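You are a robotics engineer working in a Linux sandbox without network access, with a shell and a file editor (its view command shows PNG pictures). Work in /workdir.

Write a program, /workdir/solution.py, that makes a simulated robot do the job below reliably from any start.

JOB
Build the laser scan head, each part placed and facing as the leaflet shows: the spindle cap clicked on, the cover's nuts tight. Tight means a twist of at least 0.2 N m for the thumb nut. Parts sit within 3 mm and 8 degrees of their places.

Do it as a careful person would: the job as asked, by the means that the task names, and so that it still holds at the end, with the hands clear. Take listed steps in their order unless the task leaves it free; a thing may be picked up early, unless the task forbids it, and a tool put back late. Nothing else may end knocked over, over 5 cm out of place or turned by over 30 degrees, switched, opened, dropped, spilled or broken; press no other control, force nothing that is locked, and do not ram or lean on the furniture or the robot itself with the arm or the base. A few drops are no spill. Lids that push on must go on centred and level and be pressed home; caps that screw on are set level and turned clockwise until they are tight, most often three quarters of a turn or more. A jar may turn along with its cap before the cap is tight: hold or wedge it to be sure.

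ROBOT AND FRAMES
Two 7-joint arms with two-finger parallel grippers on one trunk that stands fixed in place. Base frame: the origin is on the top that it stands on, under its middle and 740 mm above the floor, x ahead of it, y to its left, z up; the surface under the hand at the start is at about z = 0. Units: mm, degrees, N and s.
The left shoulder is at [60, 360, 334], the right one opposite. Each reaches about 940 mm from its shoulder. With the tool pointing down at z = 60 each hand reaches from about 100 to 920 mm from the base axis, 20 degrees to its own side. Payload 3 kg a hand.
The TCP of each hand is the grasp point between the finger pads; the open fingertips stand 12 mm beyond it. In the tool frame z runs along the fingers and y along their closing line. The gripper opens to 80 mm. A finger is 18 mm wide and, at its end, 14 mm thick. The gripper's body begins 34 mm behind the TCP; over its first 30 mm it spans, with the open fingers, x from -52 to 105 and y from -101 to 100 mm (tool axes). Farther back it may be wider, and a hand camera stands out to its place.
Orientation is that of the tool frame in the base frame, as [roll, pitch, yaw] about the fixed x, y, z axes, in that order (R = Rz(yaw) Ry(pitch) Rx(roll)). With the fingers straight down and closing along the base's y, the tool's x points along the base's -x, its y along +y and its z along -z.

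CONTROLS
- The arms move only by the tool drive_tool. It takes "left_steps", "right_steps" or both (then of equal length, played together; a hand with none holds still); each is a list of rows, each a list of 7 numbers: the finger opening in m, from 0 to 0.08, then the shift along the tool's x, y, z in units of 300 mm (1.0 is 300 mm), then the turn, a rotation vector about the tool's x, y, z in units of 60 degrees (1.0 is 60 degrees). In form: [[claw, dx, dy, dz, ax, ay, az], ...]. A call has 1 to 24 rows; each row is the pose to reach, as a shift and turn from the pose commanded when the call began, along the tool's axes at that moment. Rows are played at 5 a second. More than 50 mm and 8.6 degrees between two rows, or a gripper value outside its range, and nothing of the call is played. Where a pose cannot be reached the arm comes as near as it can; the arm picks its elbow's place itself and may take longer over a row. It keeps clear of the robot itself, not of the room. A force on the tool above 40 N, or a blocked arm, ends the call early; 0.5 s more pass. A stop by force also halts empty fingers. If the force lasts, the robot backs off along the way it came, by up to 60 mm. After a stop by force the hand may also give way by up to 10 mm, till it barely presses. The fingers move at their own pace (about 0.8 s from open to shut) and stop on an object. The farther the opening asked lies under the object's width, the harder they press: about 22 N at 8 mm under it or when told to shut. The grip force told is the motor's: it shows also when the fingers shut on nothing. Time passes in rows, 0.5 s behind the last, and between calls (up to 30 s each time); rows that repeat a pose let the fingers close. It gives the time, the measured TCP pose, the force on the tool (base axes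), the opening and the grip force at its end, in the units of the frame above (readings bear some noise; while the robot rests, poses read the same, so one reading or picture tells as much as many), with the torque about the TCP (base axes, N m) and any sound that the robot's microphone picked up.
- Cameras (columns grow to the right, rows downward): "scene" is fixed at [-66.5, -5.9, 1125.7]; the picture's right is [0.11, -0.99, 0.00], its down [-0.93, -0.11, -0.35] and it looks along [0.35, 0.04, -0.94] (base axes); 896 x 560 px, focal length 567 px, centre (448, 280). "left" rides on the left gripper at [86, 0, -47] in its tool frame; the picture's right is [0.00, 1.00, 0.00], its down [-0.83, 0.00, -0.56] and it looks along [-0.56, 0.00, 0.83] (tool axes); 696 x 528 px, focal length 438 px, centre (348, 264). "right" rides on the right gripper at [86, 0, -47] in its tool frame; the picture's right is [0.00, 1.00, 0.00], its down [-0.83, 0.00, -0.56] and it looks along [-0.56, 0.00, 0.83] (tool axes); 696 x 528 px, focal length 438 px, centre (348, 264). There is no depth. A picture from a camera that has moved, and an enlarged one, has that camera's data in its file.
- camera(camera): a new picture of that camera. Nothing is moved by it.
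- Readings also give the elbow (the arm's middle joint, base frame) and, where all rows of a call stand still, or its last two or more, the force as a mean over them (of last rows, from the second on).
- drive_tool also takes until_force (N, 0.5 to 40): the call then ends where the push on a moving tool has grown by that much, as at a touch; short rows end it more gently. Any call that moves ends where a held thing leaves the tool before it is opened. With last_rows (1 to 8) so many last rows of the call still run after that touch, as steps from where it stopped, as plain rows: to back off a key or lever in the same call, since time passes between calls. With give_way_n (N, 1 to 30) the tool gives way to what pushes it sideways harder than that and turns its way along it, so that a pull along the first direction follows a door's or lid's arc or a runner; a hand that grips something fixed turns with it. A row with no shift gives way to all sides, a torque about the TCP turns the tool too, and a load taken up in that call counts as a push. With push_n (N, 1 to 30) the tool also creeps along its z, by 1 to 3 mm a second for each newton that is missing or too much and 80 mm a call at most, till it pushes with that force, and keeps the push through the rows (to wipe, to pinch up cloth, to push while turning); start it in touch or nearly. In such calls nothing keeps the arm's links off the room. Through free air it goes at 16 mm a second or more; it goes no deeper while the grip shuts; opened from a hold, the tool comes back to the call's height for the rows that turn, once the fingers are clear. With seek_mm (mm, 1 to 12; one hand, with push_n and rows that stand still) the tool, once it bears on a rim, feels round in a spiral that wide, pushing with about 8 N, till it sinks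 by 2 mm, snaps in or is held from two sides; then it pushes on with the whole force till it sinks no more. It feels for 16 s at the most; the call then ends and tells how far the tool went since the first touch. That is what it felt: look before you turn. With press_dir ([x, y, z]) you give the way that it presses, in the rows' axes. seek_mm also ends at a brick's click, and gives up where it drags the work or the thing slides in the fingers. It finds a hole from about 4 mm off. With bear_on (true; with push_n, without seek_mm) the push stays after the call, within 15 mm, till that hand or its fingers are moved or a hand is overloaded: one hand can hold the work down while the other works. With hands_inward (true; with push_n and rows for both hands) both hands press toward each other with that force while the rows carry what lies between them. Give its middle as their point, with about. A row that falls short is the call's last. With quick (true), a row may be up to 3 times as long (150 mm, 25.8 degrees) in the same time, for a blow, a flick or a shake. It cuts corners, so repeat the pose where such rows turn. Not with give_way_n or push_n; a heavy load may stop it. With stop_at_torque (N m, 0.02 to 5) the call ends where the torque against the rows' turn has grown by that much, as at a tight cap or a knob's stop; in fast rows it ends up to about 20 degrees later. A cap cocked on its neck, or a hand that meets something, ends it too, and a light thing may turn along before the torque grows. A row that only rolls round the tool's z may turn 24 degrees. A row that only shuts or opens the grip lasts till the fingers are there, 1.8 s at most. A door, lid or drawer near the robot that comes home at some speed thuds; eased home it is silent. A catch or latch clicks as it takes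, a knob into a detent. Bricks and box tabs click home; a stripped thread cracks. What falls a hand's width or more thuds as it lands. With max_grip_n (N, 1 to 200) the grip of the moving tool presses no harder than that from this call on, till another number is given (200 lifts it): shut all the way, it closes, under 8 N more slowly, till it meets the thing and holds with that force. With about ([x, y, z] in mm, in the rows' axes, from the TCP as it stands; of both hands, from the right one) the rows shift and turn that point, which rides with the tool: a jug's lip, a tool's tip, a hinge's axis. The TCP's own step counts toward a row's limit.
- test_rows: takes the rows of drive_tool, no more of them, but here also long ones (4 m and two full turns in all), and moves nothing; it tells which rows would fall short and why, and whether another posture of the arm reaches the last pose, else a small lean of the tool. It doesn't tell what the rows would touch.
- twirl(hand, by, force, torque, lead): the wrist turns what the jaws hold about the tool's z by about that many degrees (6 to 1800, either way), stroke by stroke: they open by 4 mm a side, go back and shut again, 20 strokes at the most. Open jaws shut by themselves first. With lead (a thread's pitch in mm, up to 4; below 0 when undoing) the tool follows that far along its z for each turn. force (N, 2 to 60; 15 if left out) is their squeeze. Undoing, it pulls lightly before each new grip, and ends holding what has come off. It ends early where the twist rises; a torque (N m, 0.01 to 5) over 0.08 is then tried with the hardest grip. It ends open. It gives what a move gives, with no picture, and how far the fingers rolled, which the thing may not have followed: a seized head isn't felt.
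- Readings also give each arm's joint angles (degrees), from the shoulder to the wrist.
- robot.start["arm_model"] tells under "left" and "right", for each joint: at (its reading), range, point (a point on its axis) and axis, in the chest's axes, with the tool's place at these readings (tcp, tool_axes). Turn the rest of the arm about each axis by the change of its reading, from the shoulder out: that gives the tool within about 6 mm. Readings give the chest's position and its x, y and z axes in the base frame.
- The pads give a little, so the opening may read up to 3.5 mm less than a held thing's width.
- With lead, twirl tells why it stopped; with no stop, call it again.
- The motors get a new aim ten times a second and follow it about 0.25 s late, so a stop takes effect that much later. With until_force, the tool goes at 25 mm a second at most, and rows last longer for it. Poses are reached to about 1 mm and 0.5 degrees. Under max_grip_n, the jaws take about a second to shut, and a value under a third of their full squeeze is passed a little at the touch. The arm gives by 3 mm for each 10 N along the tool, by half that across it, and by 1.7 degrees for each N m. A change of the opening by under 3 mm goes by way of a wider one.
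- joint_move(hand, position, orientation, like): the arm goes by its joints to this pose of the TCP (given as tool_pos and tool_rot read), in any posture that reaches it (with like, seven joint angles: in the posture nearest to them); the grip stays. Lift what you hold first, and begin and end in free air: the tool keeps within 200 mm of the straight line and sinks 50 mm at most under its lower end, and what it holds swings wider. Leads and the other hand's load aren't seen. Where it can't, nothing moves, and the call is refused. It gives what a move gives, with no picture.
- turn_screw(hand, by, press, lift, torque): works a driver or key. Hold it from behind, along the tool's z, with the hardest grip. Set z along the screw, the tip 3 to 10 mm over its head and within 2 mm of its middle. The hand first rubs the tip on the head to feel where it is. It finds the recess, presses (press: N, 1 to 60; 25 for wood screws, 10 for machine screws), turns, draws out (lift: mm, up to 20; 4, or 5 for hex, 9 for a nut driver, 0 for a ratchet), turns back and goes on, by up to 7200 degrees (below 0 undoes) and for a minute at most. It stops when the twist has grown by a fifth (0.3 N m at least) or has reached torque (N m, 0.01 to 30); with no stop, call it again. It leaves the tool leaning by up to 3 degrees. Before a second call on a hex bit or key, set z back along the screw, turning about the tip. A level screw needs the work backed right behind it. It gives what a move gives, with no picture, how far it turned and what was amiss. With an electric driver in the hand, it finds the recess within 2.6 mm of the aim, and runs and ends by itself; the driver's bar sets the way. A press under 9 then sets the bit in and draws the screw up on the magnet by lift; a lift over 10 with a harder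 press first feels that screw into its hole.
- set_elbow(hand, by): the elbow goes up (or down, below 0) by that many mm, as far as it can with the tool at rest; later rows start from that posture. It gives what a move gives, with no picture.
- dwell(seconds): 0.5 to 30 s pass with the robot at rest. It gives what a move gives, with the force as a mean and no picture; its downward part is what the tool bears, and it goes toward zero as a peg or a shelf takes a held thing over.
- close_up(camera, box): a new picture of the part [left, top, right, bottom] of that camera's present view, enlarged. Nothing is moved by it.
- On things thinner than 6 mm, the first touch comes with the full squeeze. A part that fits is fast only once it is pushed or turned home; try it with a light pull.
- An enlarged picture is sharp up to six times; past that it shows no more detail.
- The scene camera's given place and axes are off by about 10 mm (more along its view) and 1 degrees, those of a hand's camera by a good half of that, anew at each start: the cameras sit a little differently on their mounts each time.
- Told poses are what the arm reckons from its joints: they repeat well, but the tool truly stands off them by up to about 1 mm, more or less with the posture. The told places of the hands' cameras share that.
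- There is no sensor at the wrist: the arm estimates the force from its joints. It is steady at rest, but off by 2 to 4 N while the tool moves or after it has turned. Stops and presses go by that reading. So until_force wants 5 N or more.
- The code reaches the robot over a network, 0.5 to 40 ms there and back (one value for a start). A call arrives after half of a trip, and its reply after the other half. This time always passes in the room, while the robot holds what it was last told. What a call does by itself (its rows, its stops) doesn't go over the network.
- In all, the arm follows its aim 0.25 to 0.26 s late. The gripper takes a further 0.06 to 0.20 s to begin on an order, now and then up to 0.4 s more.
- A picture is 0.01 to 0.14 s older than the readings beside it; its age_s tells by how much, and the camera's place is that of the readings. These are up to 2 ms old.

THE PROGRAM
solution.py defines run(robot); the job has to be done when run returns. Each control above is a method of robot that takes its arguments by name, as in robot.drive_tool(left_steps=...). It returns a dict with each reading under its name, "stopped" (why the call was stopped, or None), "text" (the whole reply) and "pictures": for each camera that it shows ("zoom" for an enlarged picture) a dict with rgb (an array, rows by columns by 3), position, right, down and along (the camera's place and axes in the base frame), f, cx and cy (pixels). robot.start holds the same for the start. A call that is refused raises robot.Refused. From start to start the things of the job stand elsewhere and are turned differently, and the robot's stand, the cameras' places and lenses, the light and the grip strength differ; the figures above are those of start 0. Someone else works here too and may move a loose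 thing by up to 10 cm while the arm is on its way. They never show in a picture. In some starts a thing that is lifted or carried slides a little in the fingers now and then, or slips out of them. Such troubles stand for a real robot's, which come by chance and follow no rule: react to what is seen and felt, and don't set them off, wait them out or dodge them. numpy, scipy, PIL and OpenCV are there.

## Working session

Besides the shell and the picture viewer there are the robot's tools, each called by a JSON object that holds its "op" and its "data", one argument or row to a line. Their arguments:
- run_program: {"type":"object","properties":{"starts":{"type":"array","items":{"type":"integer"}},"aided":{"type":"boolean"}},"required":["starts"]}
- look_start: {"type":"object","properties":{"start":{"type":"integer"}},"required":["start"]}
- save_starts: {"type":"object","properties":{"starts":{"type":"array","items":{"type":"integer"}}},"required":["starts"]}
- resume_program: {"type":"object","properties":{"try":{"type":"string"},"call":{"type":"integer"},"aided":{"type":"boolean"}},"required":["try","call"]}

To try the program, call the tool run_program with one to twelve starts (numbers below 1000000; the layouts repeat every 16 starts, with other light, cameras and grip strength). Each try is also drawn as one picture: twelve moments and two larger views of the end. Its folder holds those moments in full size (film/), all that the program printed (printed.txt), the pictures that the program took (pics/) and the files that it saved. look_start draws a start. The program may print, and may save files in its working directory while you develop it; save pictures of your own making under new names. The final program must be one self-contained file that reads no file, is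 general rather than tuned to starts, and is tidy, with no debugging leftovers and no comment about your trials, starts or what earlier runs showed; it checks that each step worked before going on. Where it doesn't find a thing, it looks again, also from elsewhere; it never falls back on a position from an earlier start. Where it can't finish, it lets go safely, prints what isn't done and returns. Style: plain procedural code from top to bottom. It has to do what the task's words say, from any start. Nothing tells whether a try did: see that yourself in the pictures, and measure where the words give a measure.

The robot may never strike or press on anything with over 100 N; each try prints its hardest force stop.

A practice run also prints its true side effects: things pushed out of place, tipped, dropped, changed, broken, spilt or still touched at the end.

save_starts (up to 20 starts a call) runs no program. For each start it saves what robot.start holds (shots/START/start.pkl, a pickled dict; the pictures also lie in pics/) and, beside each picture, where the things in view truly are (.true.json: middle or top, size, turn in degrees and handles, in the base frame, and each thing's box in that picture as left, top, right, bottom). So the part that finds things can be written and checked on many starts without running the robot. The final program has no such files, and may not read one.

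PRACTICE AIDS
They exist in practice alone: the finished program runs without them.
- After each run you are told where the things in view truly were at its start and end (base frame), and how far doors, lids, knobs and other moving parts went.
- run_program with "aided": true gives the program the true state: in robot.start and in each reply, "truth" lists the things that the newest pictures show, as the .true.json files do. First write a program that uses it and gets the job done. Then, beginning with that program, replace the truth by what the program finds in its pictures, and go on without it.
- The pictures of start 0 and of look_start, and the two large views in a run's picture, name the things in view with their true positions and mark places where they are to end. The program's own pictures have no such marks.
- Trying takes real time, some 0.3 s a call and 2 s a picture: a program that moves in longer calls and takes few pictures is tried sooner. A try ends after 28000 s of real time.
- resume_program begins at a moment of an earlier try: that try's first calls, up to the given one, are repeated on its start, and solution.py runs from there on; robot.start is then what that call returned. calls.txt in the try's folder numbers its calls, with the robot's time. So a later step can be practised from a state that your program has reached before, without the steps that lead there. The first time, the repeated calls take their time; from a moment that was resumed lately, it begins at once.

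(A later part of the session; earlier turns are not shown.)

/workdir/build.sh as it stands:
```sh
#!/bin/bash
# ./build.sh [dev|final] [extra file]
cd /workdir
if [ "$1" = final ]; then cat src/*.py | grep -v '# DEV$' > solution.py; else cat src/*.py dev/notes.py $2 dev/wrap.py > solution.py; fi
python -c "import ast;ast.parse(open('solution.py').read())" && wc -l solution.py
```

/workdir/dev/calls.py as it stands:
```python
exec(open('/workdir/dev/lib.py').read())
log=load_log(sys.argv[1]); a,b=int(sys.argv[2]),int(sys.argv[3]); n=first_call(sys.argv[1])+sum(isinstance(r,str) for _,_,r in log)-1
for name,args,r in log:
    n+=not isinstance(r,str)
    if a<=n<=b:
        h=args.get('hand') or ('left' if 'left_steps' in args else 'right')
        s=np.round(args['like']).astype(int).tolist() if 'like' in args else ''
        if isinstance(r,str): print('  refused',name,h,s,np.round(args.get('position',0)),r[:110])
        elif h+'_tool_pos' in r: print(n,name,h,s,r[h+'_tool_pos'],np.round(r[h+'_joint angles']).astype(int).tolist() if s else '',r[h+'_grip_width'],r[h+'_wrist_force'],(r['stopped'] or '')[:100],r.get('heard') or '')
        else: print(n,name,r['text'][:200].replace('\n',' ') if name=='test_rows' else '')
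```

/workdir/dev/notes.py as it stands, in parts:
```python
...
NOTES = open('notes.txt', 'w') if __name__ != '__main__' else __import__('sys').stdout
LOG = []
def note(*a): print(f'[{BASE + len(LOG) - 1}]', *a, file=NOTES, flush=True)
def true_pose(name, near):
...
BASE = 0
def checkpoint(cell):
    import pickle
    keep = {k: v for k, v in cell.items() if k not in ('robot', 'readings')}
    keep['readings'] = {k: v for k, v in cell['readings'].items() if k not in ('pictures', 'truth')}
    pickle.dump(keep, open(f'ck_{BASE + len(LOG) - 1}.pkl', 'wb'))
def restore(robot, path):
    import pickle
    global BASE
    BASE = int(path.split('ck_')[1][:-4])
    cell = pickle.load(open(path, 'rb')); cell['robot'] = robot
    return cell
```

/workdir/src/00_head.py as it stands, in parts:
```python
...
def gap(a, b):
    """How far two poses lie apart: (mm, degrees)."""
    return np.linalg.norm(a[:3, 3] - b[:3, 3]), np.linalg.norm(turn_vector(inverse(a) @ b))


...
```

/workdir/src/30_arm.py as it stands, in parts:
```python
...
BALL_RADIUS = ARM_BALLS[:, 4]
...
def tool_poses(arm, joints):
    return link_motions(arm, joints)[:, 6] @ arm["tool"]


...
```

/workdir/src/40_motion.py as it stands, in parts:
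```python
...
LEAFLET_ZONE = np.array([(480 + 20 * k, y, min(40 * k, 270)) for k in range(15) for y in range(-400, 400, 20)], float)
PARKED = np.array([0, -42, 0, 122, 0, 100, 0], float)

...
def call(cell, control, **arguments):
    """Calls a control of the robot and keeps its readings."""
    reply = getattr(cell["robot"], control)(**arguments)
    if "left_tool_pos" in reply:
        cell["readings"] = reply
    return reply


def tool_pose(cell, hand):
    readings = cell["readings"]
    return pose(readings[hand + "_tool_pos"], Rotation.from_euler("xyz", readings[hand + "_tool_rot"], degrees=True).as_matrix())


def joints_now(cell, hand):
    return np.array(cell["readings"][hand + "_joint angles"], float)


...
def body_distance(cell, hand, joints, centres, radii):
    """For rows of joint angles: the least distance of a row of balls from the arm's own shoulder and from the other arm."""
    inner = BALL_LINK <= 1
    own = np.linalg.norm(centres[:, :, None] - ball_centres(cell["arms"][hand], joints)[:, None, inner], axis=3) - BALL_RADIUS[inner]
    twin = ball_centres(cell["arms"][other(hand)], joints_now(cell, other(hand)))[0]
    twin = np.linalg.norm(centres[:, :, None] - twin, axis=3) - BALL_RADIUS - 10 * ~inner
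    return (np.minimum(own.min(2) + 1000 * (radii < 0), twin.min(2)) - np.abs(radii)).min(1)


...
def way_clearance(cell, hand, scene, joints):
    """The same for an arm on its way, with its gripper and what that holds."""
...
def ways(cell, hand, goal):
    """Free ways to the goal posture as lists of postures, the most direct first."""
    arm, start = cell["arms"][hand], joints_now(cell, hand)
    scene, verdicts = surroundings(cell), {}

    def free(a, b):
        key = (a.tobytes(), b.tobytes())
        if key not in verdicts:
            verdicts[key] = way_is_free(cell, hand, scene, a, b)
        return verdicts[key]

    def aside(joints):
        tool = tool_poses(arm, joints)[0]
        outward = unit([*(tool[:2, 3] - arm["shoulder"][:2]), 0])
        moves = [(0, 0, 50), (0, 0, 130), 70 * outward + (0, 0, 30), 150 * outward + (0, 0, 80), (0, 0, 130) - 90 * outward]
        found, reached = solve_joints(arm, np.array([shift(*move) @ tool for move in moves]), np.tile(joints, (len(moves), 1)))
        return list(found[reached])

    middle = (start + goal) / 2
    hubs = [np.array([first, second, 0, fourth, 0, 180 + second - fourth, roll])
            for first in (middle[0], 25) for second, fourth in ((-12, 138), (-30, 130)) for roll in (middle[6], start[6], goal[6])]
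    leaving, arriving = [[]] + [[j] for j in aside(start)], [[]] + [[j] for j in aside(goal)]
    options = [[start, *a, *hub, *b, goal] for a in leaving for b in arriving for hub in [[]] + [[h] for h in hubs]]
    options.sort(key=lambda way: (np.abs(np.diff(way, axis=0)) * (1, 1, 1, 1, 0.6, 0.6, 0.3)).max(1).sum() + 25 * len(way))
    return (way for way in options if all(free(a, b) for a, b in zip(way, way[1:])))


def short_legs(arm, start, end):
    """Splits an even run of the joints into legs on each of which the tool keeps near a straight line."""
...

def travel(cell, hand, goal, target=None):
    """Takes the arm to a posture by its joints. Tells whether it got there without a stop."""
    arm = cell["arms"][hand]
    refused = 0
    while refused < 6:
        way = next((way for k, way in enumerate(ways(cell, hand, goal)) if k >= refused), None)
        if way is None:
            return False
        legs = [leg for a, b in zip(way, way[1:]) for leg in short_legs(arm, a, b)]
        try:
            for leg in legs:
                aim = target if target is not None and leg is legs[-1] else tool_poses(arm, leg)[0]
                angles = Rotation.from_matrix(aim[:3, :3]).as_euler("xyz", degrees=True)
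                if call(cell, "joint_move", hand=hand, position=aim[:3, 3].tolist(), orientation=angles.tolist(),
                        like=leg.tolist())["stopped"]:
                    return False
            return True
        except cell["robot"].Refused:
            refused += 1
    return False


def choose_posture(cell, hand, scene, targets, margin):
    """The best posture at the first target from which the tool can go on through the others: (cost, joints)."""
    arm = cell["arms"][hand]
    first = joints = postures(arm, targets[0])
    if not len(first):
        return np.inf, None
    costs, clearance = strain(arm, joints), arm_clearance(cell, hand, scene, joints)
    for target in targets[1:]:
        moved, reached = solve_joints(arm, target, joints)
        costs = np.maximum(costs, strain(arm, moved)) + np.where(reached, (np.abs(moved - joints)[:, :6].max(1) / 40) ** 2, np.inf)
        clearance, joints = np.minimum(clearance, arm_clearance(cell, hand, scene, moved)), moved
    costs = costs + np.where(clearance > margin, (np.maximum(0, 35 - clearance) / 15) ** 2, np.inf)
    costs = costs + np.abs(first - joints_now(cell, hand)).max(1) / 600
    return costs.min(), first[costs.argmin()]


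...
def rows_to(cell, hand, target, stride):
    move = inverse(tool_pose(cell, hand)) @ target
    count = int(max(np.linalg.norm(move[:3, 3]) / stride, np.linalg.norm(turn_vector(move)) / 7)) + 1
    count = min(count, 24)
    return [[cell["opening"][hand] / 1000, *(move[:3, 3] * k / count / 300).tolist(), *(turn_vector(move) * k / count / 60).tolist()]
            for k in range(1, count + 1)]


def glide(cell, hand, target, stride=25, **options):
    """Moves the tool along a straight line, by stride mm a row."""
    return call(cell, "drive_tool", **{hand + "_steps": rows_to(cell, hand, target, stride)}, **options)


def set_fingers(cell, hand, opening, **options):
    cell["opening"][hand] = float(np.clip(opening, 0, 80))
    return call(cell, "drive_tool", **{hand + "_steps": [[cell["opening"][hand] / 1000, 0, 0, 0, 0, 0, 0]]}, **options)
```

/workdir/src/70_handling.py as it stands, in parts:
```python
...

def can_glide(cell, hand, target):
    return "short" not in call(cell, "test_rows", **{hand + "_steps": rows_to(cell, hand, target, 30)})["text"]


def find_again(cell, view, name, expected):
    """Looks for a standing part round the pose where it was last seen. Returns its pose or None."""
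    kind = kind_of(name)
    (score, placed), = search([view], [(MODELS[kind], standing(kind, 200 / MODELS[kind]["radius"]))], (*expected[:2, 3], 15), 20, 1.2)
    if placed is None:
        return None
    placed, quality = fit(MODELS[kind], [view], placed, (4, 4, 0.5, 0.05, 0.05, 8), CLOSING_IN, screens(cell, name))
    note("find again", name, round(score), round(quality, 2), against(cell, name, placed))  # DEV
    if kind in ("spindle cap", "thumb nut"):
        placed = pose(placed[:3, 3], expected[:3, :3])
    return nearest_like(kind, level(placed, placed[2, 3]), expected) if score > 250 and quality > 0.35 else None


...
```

View /workdir/view/a.png

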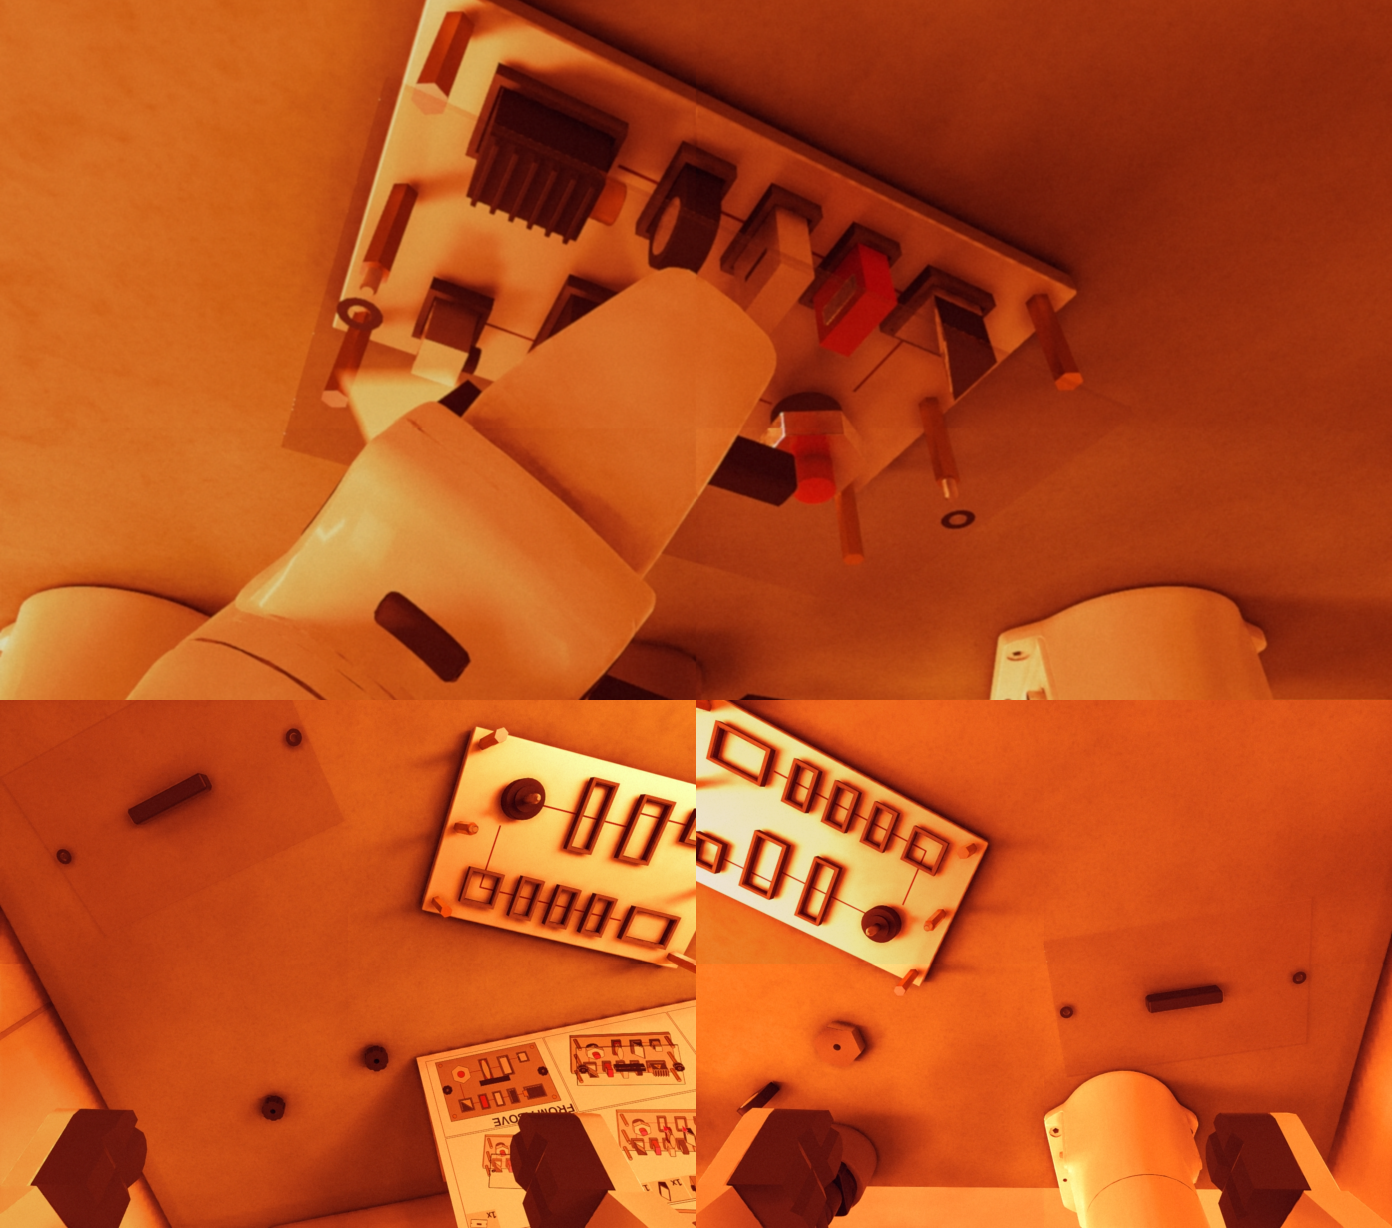

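```bash
cd /workdir
python - <<'E'
def sub(f,a,b):
    s=open(f).read(); assert s.count(a)==1,(f,a,s.count(a)); open(f,'w').write(s.replace(a,b))
f='src/40_motion.py'
sub(f,'PARKED = np.array([0, -42, 0, 122, 0, 100, 0], float)','PARKED = np.array([0, -42, 0, 100, 0, 122, 0], float)')
sub(f,'- BALL_RADIUS - 10 * ~inner','- BALL_RADIUS - 25 * ~inner')
sub(f,'''        return list(found[reached])
''','''        return roomy(found[reached], min(18, way_clearance(cell, hand, scene, joints[None])[0] - 1))
''')
sub(f,'''    def aside(joints):''','''    def roomy(stops, room):
        return list(stops[way_clearance(cell, hand, scene, stops) > room]) if len(stops) else []

    def aside(joints):''')
sub(f,'''    hubs = [np.array([first, second, 0, fourth, 0, 180 + second - fourth, roll])
            for first in (middle[0], 25) for second, fourth in ((-12, 138), (-30, 130)) for roll in (middle[6], start[6], goal[6])]
''','''    inward = 25 * np.sign(-arm["shoulder"][1] * arm["axes"][0, 2])
    hubs = roomy(np.array([(first, second, 0, fourth, 0, 180 - second - fourth, roll) for first in (middle[0], inward)
                           for second, fourth in ((-8, 142), (-25, 135)) for roll in (middle[6], start[6], goal[6])], float), 25)
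''')
s=open(f).read(); a=s.index('def travel('); b=s.index('def choose_posture(')
s=s[:a]+'''def run_leg(cell, hand, joints, aim):
    """Moves the arm by its joints, or along a line where that is refused and the leg is short. Returns the reply or None."""
    angles = Rotation.from_matrix(aim[:3, :3]).as_euler("xyz", degrees=True)
    try:
        return call(cell, "joint_move", hand=hand, position=aim[:3, 3].tolist(), orientation=angles.tolist(), like=joints.tolist())
    except cell["robot"].Refused:
        distance, angle = gap(tool_pose(cell, hand), aim)
        short = distance < 190 and angle < 10 and np.abs(joints - joints_now(cell, hand)).max() < 45
        return glide(cell, hand, aim) if short and can_glide(cell, hand, aim) else None


def travel(cell, hand, goal, target=None):
    """Takes the arm to a posture, with the tool exactly at target if given. Tells whether it got there without a stop."""
    arm, barred = cell["arms"][hand], []
    for _ in range(6):
        way = next((way for way in ways(cell, hand, goal) if not any(
            np.abs(a - from_).max() < 8 and np.abs(b - to).max() < 8 for a, b in zip(way, way[1:]) for from_, to in barred)), None)
        if way is None:
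            return False
        for a, b, leg in [(a, b, leg) for a, b in zip(way, way[1:]) for leg in short_legs(arm, a, b)]:
            reply = run_leg(cell, hand, leg, target if target is not None and leg is goal else tool_poses(arm, leg)[0])
            if reply is None:
                barred += [(a, b), (joints_now(cell, hand), b)]
                break
            if reply["stopped"]:
                return False
        else:
            return True
    return False


'''+s[b:]
s=s.replace('''def set_fingers(''','''def can_glide(cell, hand, target):
    return "short" not in call(cell, "test_rows", **{hand + "_steps": rows_to(cell, hand, target, 30)})["text"]


def set_fingers(''')
open(f,'w').write(s)
f='src/70_handling.py'
sub(f,'''def can_glide(cell, hand, target):
    return "short" not in call(cell, "test_rows", **{hand + "_steps": rows_to(cell, hand, target, 30)})["text"]


''','')
sub(f,'if score > 250 and quality > 0.35 else None','if score > 0 and quality > 0.45 else None')
sub('dev/notes.py',"def note(*a): print(f'[{BASE + len(LOG) - 1}]', *a, file=NOTES, flush=True)","def now(): return BASE + sum(not isinstance(r, str) for _, _, r in LOG) - 1\ndef note(*a): print(f'[{now()}]', *a, file=NOTES, flush=True)")
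sub('dev/notes.py',"f'ck_{BASE + len(LOG) - 1}.pkl'","f'ck_{now()}.pkl'")
E
python dev/calls.py 023_start27 395 399 | cut -c1-120; cat > dev/x1.py <<'E'

def run(robot):
    cell=restore(robot,'/workdir/runs/023_start27/ck_378.pkl'); hand='right'; cell['readings']=robot.start; cell['opening'][hand]=0
    T=tool_pose(cell,hand); down=(T[:3,:3].T@[0,0,-1]).tolist()
    for k in range(2):
        r=call(cell,'drive_tool',right_steps=[[0,0,0,0,0,0,0]]*2,push_n=10,seek_mm=4,press_dir=down)
        note(tool_pose(cell,hand)[:3,3]-T[:3,3],r['t'],r['stopped'],r[hand+'_wrist_force'],{k:v for k,v in r.items() if not k.startswith(('left','right','chest','pictures','truth','text'))})
        note([t for t in call(cell,'camera',camera='left')['truth'] if 'cover' in t['name']])
E
./build.sh dev dev/x1.py; python - <<'E'
from PIL import Image
import json,glob
ims=[]
for s in (0,1,2,3,4,5,7,8,9,11,12,13,14,15):
    f=glob.glob(f'/workdir/shots/{s}/**/*scene.json',recursive=True)
    if f:
        j=json.load(open(f[0]))
        if j['position'][2]<900: ims.append(Image.open(f[0].replace('.json','.png')).resize((560,350)))
print(len(ims)); W=Image.new('RGB',(1120,350))
for k,i in enumerate(ims[:2]): W.paste(i,(560*k,0))
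W.save('/workdir/view/a.png')
E
```

```text
395 close_up 
396 drive_tool right  [393.9, -25.5, 96.0]  16.0 [2.1, 4.1, -1.3]  
397 drive_tool right  [394.5, -25.0, 88.5]  16.0 [-1.2, 0.1, -1.9] stopped in row 7 (right hand): the force on the tool 
398 drive_tool right  [394.6, -25.0, 88.3]  16.0 [1.0, -0.5, -1.9] stopped in row 3 (right hand): the force on the tool 
399 drive_tool right  [393.8, -24.6, 118.1]  16.0 [2.1, 0.0, -1.9]  
1639 solution.py
6
```

View /workdir/view/a.png

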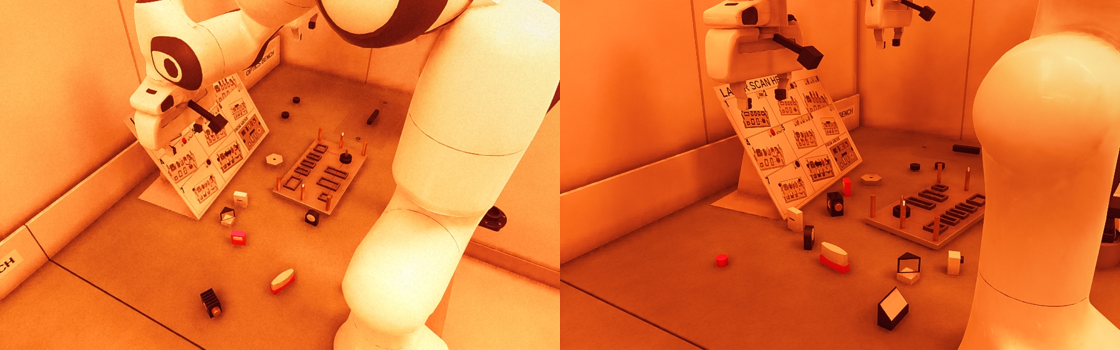

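```bash
cd /workdir && wc -l src/*.py && cat build.sh && cat src/00_head.py src/10_shapes.py src/15_things.py
```

```text
   78 src/00_head.py
   80 src/10_shapes.py
  113 src/15_things.py
   86 src/20_edges.py
  110 src/30_arm.py
  243 src/40_motion.py
   72 src/45_views.py
  126 src/50_search.py
  170 src/60_survey.py
  176 src/65_plans.py
  281 src/70_handling.py
   33 src/90_run.py
 1568 total
#!/bin/bash
# ./build.sh [dev|final] [extra file]
cd /workdir
if [ "$1" = final ]; then cat src/*.py | grep -v '# DEV$' > solution.py; else cat src/*.py dev/notes.py $2 dev/wrap.py > solution.py; fi
python -c "import ast;ast.parse(open('solution.py').read())" && wc -l solution.py
"""Builds the laser scan head with two arms, guided by the hand cameras.

Lengths are in mm and angles in degrees. A pose is a 4x4 matrix; where nothing else is said, it is
given in the robot's base frame.
"""
import cv2
import numpy as np
from scipy import fft, ndimage
from scipy.optimize import least_squares
from scipy.spatial import ConvexHull, cKDTree
from scipy.spatial.transform import Rotation

HANDS = ("left", "right")


# ---------------------------------------------------------------- poses

def pose(position=(0, 0, 0), rotation=None):
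    matrix = np.eye(4)
    matrix[:3, 3] = position
    if rotation is not None:
        matrix[:3, :3] = rotation
    return matrix


def shift(x=0.0, y=0.0, z=0.0):
    return pose((x, y, z))


def turn(x=0.0, y=0.0, z=0.0):
    """The pose that turns about this rotation vector."""
    return pose(rotation=cv2.Rodrigues(np.radians([float(x), float(y), float(z)]))[0])


def nudge(numbers):
    """The pose of a shift (three numbers) and a turn (three more)."""
    return shift(*numbers[:3]) @ turn(*numbers[3:])


def inverse(matrix):
    return pose(-matrix[:3, :3].T @ matrix[:3, 3], matrix[:3, :3].T)


def apply(matrix, points):
    return np.asarray(points) @ matrix[:3, :3].T + matrix[:3, 3]


def turn_vector(matrix):
    return Rotation.from_matrix(matrix[:3, :3]).as_rotvec(degrees=True)


def gap(a, b):
    """How far two poses lie apart: (mm, degrees)."""
    return np.linalg.norm(a[:3, 3] - b[:3, 3]), np.linalg.norm(turn_vector(inverse(a) @ b))


def blend(a, b, share):
    between = inverse(a) @ b
    return a @ shift(*between[:3, 3] * share) @ turn(*turn_vector(between) * share)


def yaw_of(matrix):
    return np.degrees(np.arctan2(matrix[1, 0], matrix[0, 0]))


def tilt_of(matrix):
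    return np.degrees(np.arccos(np.clip(matrix[2, 2], -1, 1)))


def downward(position, yaw, lean=0.0):
    """A tool pose with the fingers down and its x toward yaw; a lean above 0 raises the camera's side."""
    return shift(*position) @ turn(z=yaw) @ turn(x=180) @ turn(y=lean)


def unit(vectors):
    vectors = np.asarray(vectors, float)
    return vectors / np.maximum(np.linalg.norm(vectors, axis=-1, keepdims=True), 1e-12)

# ---------------------------------------------------------------- shapes

BLACK, WHITE, RED, BRASS, GREY, MIRROR, SMOOTH_BLACK = range(7)


def box(x, y, z):
    return np.array([(a, b, c) for a in x for b in y for c in z], float)


def bevelled_box(x, y, z, bevel):
    return np.vstack([box(*(np.add(span, (cut, -cut)) for span, cut in zip((x, y, z), cuts))) for cuts in bevel * (1 - np.eye(3))])


def ring(radius, count=24, start=0.0):
    angles = np.radians(start + np.arange(count) * 360 / count)
    return radius * np.c_[np.cos(angles), np.sin(angles)]


def prism(outline, levels, axis=2):
    """Corners of an outline that is drawn out along an axis; the outline lies in the two other axes."""
    return np.vstack([np.insert(np.array(outline, float), axis, level, 1) for level in levels])


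def build(solids, spacing=2.0):
    """A model of a thing from convex solids (corners, colour): planes, points on edges, points on faces."""
    planes, starts, edges, skin = [], [], [], []
    for corners, colour in solids:
        hull = ConvexHull(corners)
        starts.append(sum(map(len, planes)))
        planes.append(np.unique(hull.equations.round(5) + 0.0, axis=0))
        for face, (simplex, neighbours) in enumerate(zip(hull.simplices, hull.neighbors)):
            normal = hull.equations[face, :3]
            a, b, c = corners[simplex]
            count = np.linalg.norm(np.cross(b - a, c - a)) / 2 / (1.6 * spacing) ** 2
            for k in range(int(count + (face * 0.618) % 1)):
                u, v = (0.5 + (k + face) * 0.7549) % 1, (0.5 + (k + face) * 0.5698) % 1
                u, v = (1 - u, 1 - v) if u + v > 1 else (u, v)
                skin.append((*(a + u * (b - a) + v * (c - a)), *normal, colour))
            for k, other in enumerate(neighbours):
                beside = hull.equations[other, :3]
                a, b = corners[np.delete(simplex, k)]
                length = np.linalg.norm(b - a)
                if other > face and normal @ beside < 0.9999 and length > 0.6:
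                    count = max(1, round(length / spacing))
                    for share in (np.arange(count) + 0.5) / count:
                        edges.append((*(a + share * (b - a)), *(b - a) / length, *normal, *beside, length / count, colour))
    edges, skin = np.array(edges), np.array(skin)
    corners = np.vstack([c for c, _ in solids])
    return {"planes": np.vstack(planes), "starts": np.array(starts), "corners": corners, "solids": [c for c, _ in solids],
            "points": edges[:, :3], "tangents": edges[:, 3:6], "faces": edges[:, 6:12].reshape(-1, 2, 3),
            "lengths": edges[:, 12], "colours": edges[:, 13].astype(int),
            "skin": skin[:, :3], "skin normals": skin[:, 3:6], "skin colours": skin[:, 6].astype(int),
            "patch": (1.6 * spacing) ** 2, "middle": (corners.min(0) + corners.max(0)) / 2, "radius": np.linalg.norm(np.ptp(corners, axis=0)) / 2}


def distances(model, points):
    """About how far points, given in the model's frame, lie outside it."""
    return np.maximum.reduceat(points @ model["planes"][:, :3].T + model["planes"][:, 3], model["starts"], 1).min(1)


def hidden(model, points, eye):
    """Which points the model hides from the eye; all in the model's frame."""
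    rays = unit(eye - points).astype(np.float32)
    planes = model["planes"].astype(np.float32)
    outside = points.astype(np.float32) @ planes[:, :3].T + planes[:, 3] + 0.02
    rate = rays @ planes[:, :3].T
    with np.errstate(divide="ignore", invalid="ignore"):
        reach = -outside / rate
    enter = np.maximum.reduceat(np.where(rate < 0, reach, 0), model["starts"], 1)
    leave = np.minimum.reduceat(np.where(rate >= 0, reach, 1e6), model["starts"], 1)
    return (leave > np.maximum(enter, 0)).any(1)


def shown_edges(model, eye):
    """Indices of the edge points that the eye sees: sharp edges, and blunt ones where they are the outline."""
    facing = np.einsum("nk,nfk->nf", unit(eye - model["points"]), model["faces"]) > 0.0
    sharp = ((model["faces"][:, 0] * model["faces"][:, 1]).sum(1) < 0.8) & (model["colours"] != SMOOTH_BLACK)
    shown = np.flatnonzero((facing.sum(1) == 1) | (sharp & facing.all(1)))
    return shown[~hidden(model, model["points"][shown], eye)]

# ---------------------------------------------------------------- the things of the job

PLATE_TOP, RIM_TOP, HUB_TOP, SPINDLE_TOP, POST_TOP, STUD_TOP = 14, 22, 32, 57, 62, 72
POLYGON_HEIGHT, COVER_THICKNESS, STUD_X = 14, 4, 128
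SPINDLE = (80, -36)

# Middle of each pocket on the chassis and half the footprint of its part. Parts face along the chassis' x.
POCKETS = {"laser module": (-88, 50, 20, 13), "corner mirror": (90, 50, 13, 13), "collimator lens": (-32, 50, 7, 16),
           "slit plate": (6, 50, 7, 16), "beam shaper": (44, 50, 7, 16), "scan lens": (12, -36, 8, 28),
           "sloped mirror": (-42, -36, 11, 25), "beam sensor": (-94, -50, 9, 11)}


def block(half_x, half_y, height):
    return box((-half_x, half_x), (-half_y, half_y), (1, height))


def pocket_walls(x, y, half_x, half_y):
    section = [(0.4, PLATE_TOP), (0.4, RIM_TOP - 1.3), (1.6, RIM_TOP), (4.4, RIM_TOP), (4.4, PLATE_TOP)]
    signs = [(1, 1), (-1, 1), (-1, -1), (1, -1)]
    return [(np.array([(x + a * (half_x + out), y + b * (half_y + out), z) for a, b in pair for out, z in section]), GREY)
            for pair in zip(signs, signs[1:] + signs[:1])]


def chassis_solids():
    solids = [(box((-139.7, 139.7), (-84.7, 84.7), (2.8, PLATE_TOP)), WHITE)]
    for pocket in POCKETS.values():
        solids += pocket_walls(*pocket)
    for x in (-STUD_X, STUD_X):
        solids += [(prism(ring(5.5, 6, 30) + (x, y), (PLATE_TOP, POST_TOP)), BRASS) for y in (-73, 0, 73)]
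        solids.append((np.vstack([prism(ring(2.9, 12) + (x, 0), (POST_TOP, STUD_TOP - 1.5)),
                                  prism(ring(2, 12) + (x, 0), (STUD_TOP,))]), WHITE))
    return solids + [(prism(ring(17.9) + SPINDLE, (PLATE_TOP, 27.8)), BLACK),
                     (prism(ring(11) + SPINDLE, (27.8, HUB_TOP)), BLACK),
                     (np.vstack([prism(ring(4, 12) + SPINDLE, (HUB_TOP, 51)), prism(ring(1.5, 12) + SPINDLE, (SPINDLE_TOP,))]), WHITE)]


def part_solids():
    arch = [(-16, 1), (16, 1)] + [(16 * np.cos(a), 25 + 16 * np.sin(a)) for a in np.linspace(0, np.pi, 13)]
    lens = [(side * (8 - 5 * y * y), 28 * y) for side in (-1, 1) for y in np.linspace(-1, 1, 11)]
    slope = [(x + out, 25 - x + out) for x in (-9.2, 9.2) for out in (0, 0.6)]
    return {
        "laser module": [(block(20, 13, 37), BLACK), (prism(ring(8) + (0, 25), (20, 29.6), 0), BRASS),
                         (prism([(-10, 15.7), (10, 15.7), (0, 33.7)], (-13.1, -13), 1), WHITE)]
        + [(box((x - 0.9, x + 0.9), (-13, 13), (37, 41)), BLACK) for x in -17 + 6.6 * np.arange(6)],
        "corner mirror": [(block(13, 13, 12), WHITE), (prism([(13, 13), (-13, 13), (13, -13)], (12, 40)), BLACK),
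                          (apply(turn(z=45), box((-0.8, 0), (-15, 15), (13, 37))), MIRROR)],
        "collimator lens": [(prism(arch, (-7, 7), 0), BLACK), (prism(ring(11.1) + (0, 25), (-7.1, 7.1), 0), WHITE)],
        "slit plate": [(block(7, 16, 42), WHITE), (box((-7.1, 7.1), (-8.1, 8.1), (23.3, 26.6)), BLACK)],
        "beam shaper": [(block(7, 16, 36), RED), (box((-7.3, 7.3), (-11, 11), (20.1, 30.2)), WHITE)],
        "polygon mirror": [(prism(ring(27, 6, 30), (0, POLYGON_HEIGHT)), MIRROR),
                           (prism(ring(4.35, 16), (-0.1, POLYGON_HEIGHT + 0.1)), BLACK)],
        "spindle cap": [(prism(ring(10), (0, 14)), RED), (prism(ring(4.3, 16), (-0.1, 0)), BLACK)],
        "scan lens": [(block(8, 28, 14), RED), (prism(lens, (14, 35)), WHITE)],
        "sloped mirror": [(prism([(-11, 1), (11, 1), (11, 14), (-11, 36)], (-25, 25), 1), BLACK),
                          (prism(slope, (-23, 23), 1), MIRROR)],
        "beam sensor": [(block(9, 11, 32), WHITE), (prism(ring(6) + (0, 24), (9, 14.6), 0), BLACK)],
        "clear cover": [(bevelled_box((-40, 40), (-8, 8), (COVER_THICKNESS, 24), 2.7), SMOOTH_BLACK)]
        + [(prism(ring(radius, 16) + (x, 0), (COVER_THICKNESS - 0.1, COVER_THICKNESS + lift)), colour)
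           for x in (-STUD_X, STUD_X) for radius, lift, colour in ((7.3, 0, BLACK), (3.8, 0.1, MIRROR))],
        "thumb nut": [(prism(ring(13.3), (6, 18)), BLACK), (prism(ring(9.5), (0, 6)), BRASS),
                      (prism(ring(3.3, 16), (-0.1, 18.1)), BLACK)]}


MODELS = {kind: build(solids) for kind, solids in part_solids().items()}
MODELS["chassis"] = build(chassis_solids(), 3.0)
MODELS["leaflet"] = build([(prism([(-96, 2), (-92, 0), (42, 263), (38, 265)], (-210, 210), 0), WHITE)], 8.0)


# Points all over each thing, to keep clear of. The cover's plate hardly shows in pictures, so its model lacks it.
BODIES = {kind: np.vstack([model["points"], model["skin"]]) for kind, model in MODELS.items()}
BODIES["clear cover"] = np.vstack([BODIES["clear cover"], box(np.linspace(-140, 140, 41), np.linspace(-85, 85, 25), (0, COVER_THICKNESS))])
HULLS = {kind: body[ConvexHull(body).vertices] for kind, body in BODIES.items()}

# Where each part belongs on the chassis, in the leaflet's order.
HOMES = {kind: shift(*POCKETS[kind][:2], PLATE_TOP) for kind in ("laser module", "corner mirror", "collimator lens", "slit plate", "beam shaper")}
HOMES |= {"polygon mirror": shift(*SPINDLE, HUB_TOP), "spindle cap": shift(*SPINDLE, HUB_TOP + POLYGON_HEIGHT)}
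HOMES |= {kind: shift(*POCKETS[kind][:2], PLATE_TOP) for kind in ("beam sensor", "sloped mirror", "scan lens")}
HOMES |= {"clear cover": shift(z=POST_TOP), "thumb nut 1": shift(STUD_X, 0, POST_TOP + COVER_THICKNESS),
          "thumb nut 2": shift(-STUD_X, 0, POST_TOP + COVER_THICKNESS)}

# How each part can be gripped: what speaks against it, the place of the TCP, the direction of the tool's x, and the width.
GRIPS = {"laser module": [(0, (1, 0, 30), 0, 26), (3, (4.8, 0, 30), 90, 49.6)],
         "corner mirror": [(0, (7.5, 0, 30), 0, 26), (0, (0, 7.5, 30), 90, 26), (1, (6.2, 6.2, 30), 135, 19.2)],
         "collimator lens": [(0, (0, 0, 28), 0, 32), (1, (0, 0, 29), 90, 14)],
         "slit plate": [(0, (0, 0, 30), 0, 32), (1, (0, 0, 30), 90, 14)],
         "beam shaper": [(0, (0, 0, 29), 0, 32), (1, (0, 0, 29), 90, 14)],
         "polygon mirror": [(0, (0, 0, 14.5), 90, 46.8)], "spindle cap": [(0, (0, 0, 15), 0, 20)],
         "beam sensor": [(0, (0, 0, 29), 0, 22), (3, (2.8, 0, 29), 90, 23.6)],
         "sloped mirror": [(0, (-3, 0, 28), 0, 50), (4, (0, 0, 14.5), 90, 22), (6, (0, 14, 14.5), 90, 22), (6, (0, -14, 14.5), 90, 22)],
         "scan lens": [(0, (0, 0, 29), 0, 56), (3, (0, 0, 17), 90, 16)],
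         "clear cover": [(0, (0, 0, 19), 0, 16), (3, (24, 0, 19), 0, 16), (3, (-24, 0, 19), 0, 16)], "thumb nut": [(0, (0, 0, 17), 0, 25.5)]}

# Into how many like views a thing falls when it is turned about its upright axis.
SYMMETRY = {"laser module": 1, "corner mirror": 1, "collimator lens": 2, "slit plate": 2, "beam shaper": 2, "polygon mirror": 6,
            "spindle cap": 16, "beam sensor": 1, "sloped mirror": 1, "scan lens": 2, "clear cover": 2, "thumb nut": 20, "chassis": 1}
SMALL_PARTS = [kind for kind in SYMMETRY if kind not in ("clear cover", "chassis")]


def kind_of(name):
    return name.rstrip(" 12")


def standing(kind, step):
    return [turn(z=yaw) for yaw in np.arange(0, 360 / SYMMETRY[kind], step)]


def like_poses(kind, placed):
    """The poses in which a thing looks as it does in this one."""
    return [placed @ turn(z=360 * k / SYMMETRY[kind]) for k in range(SYMMETRY[kind])]


def nearest_like(kind, placed, wanted):
    return min(like_poses(kind, placed), key=lambda like: gap(like, wanted)[1])
```

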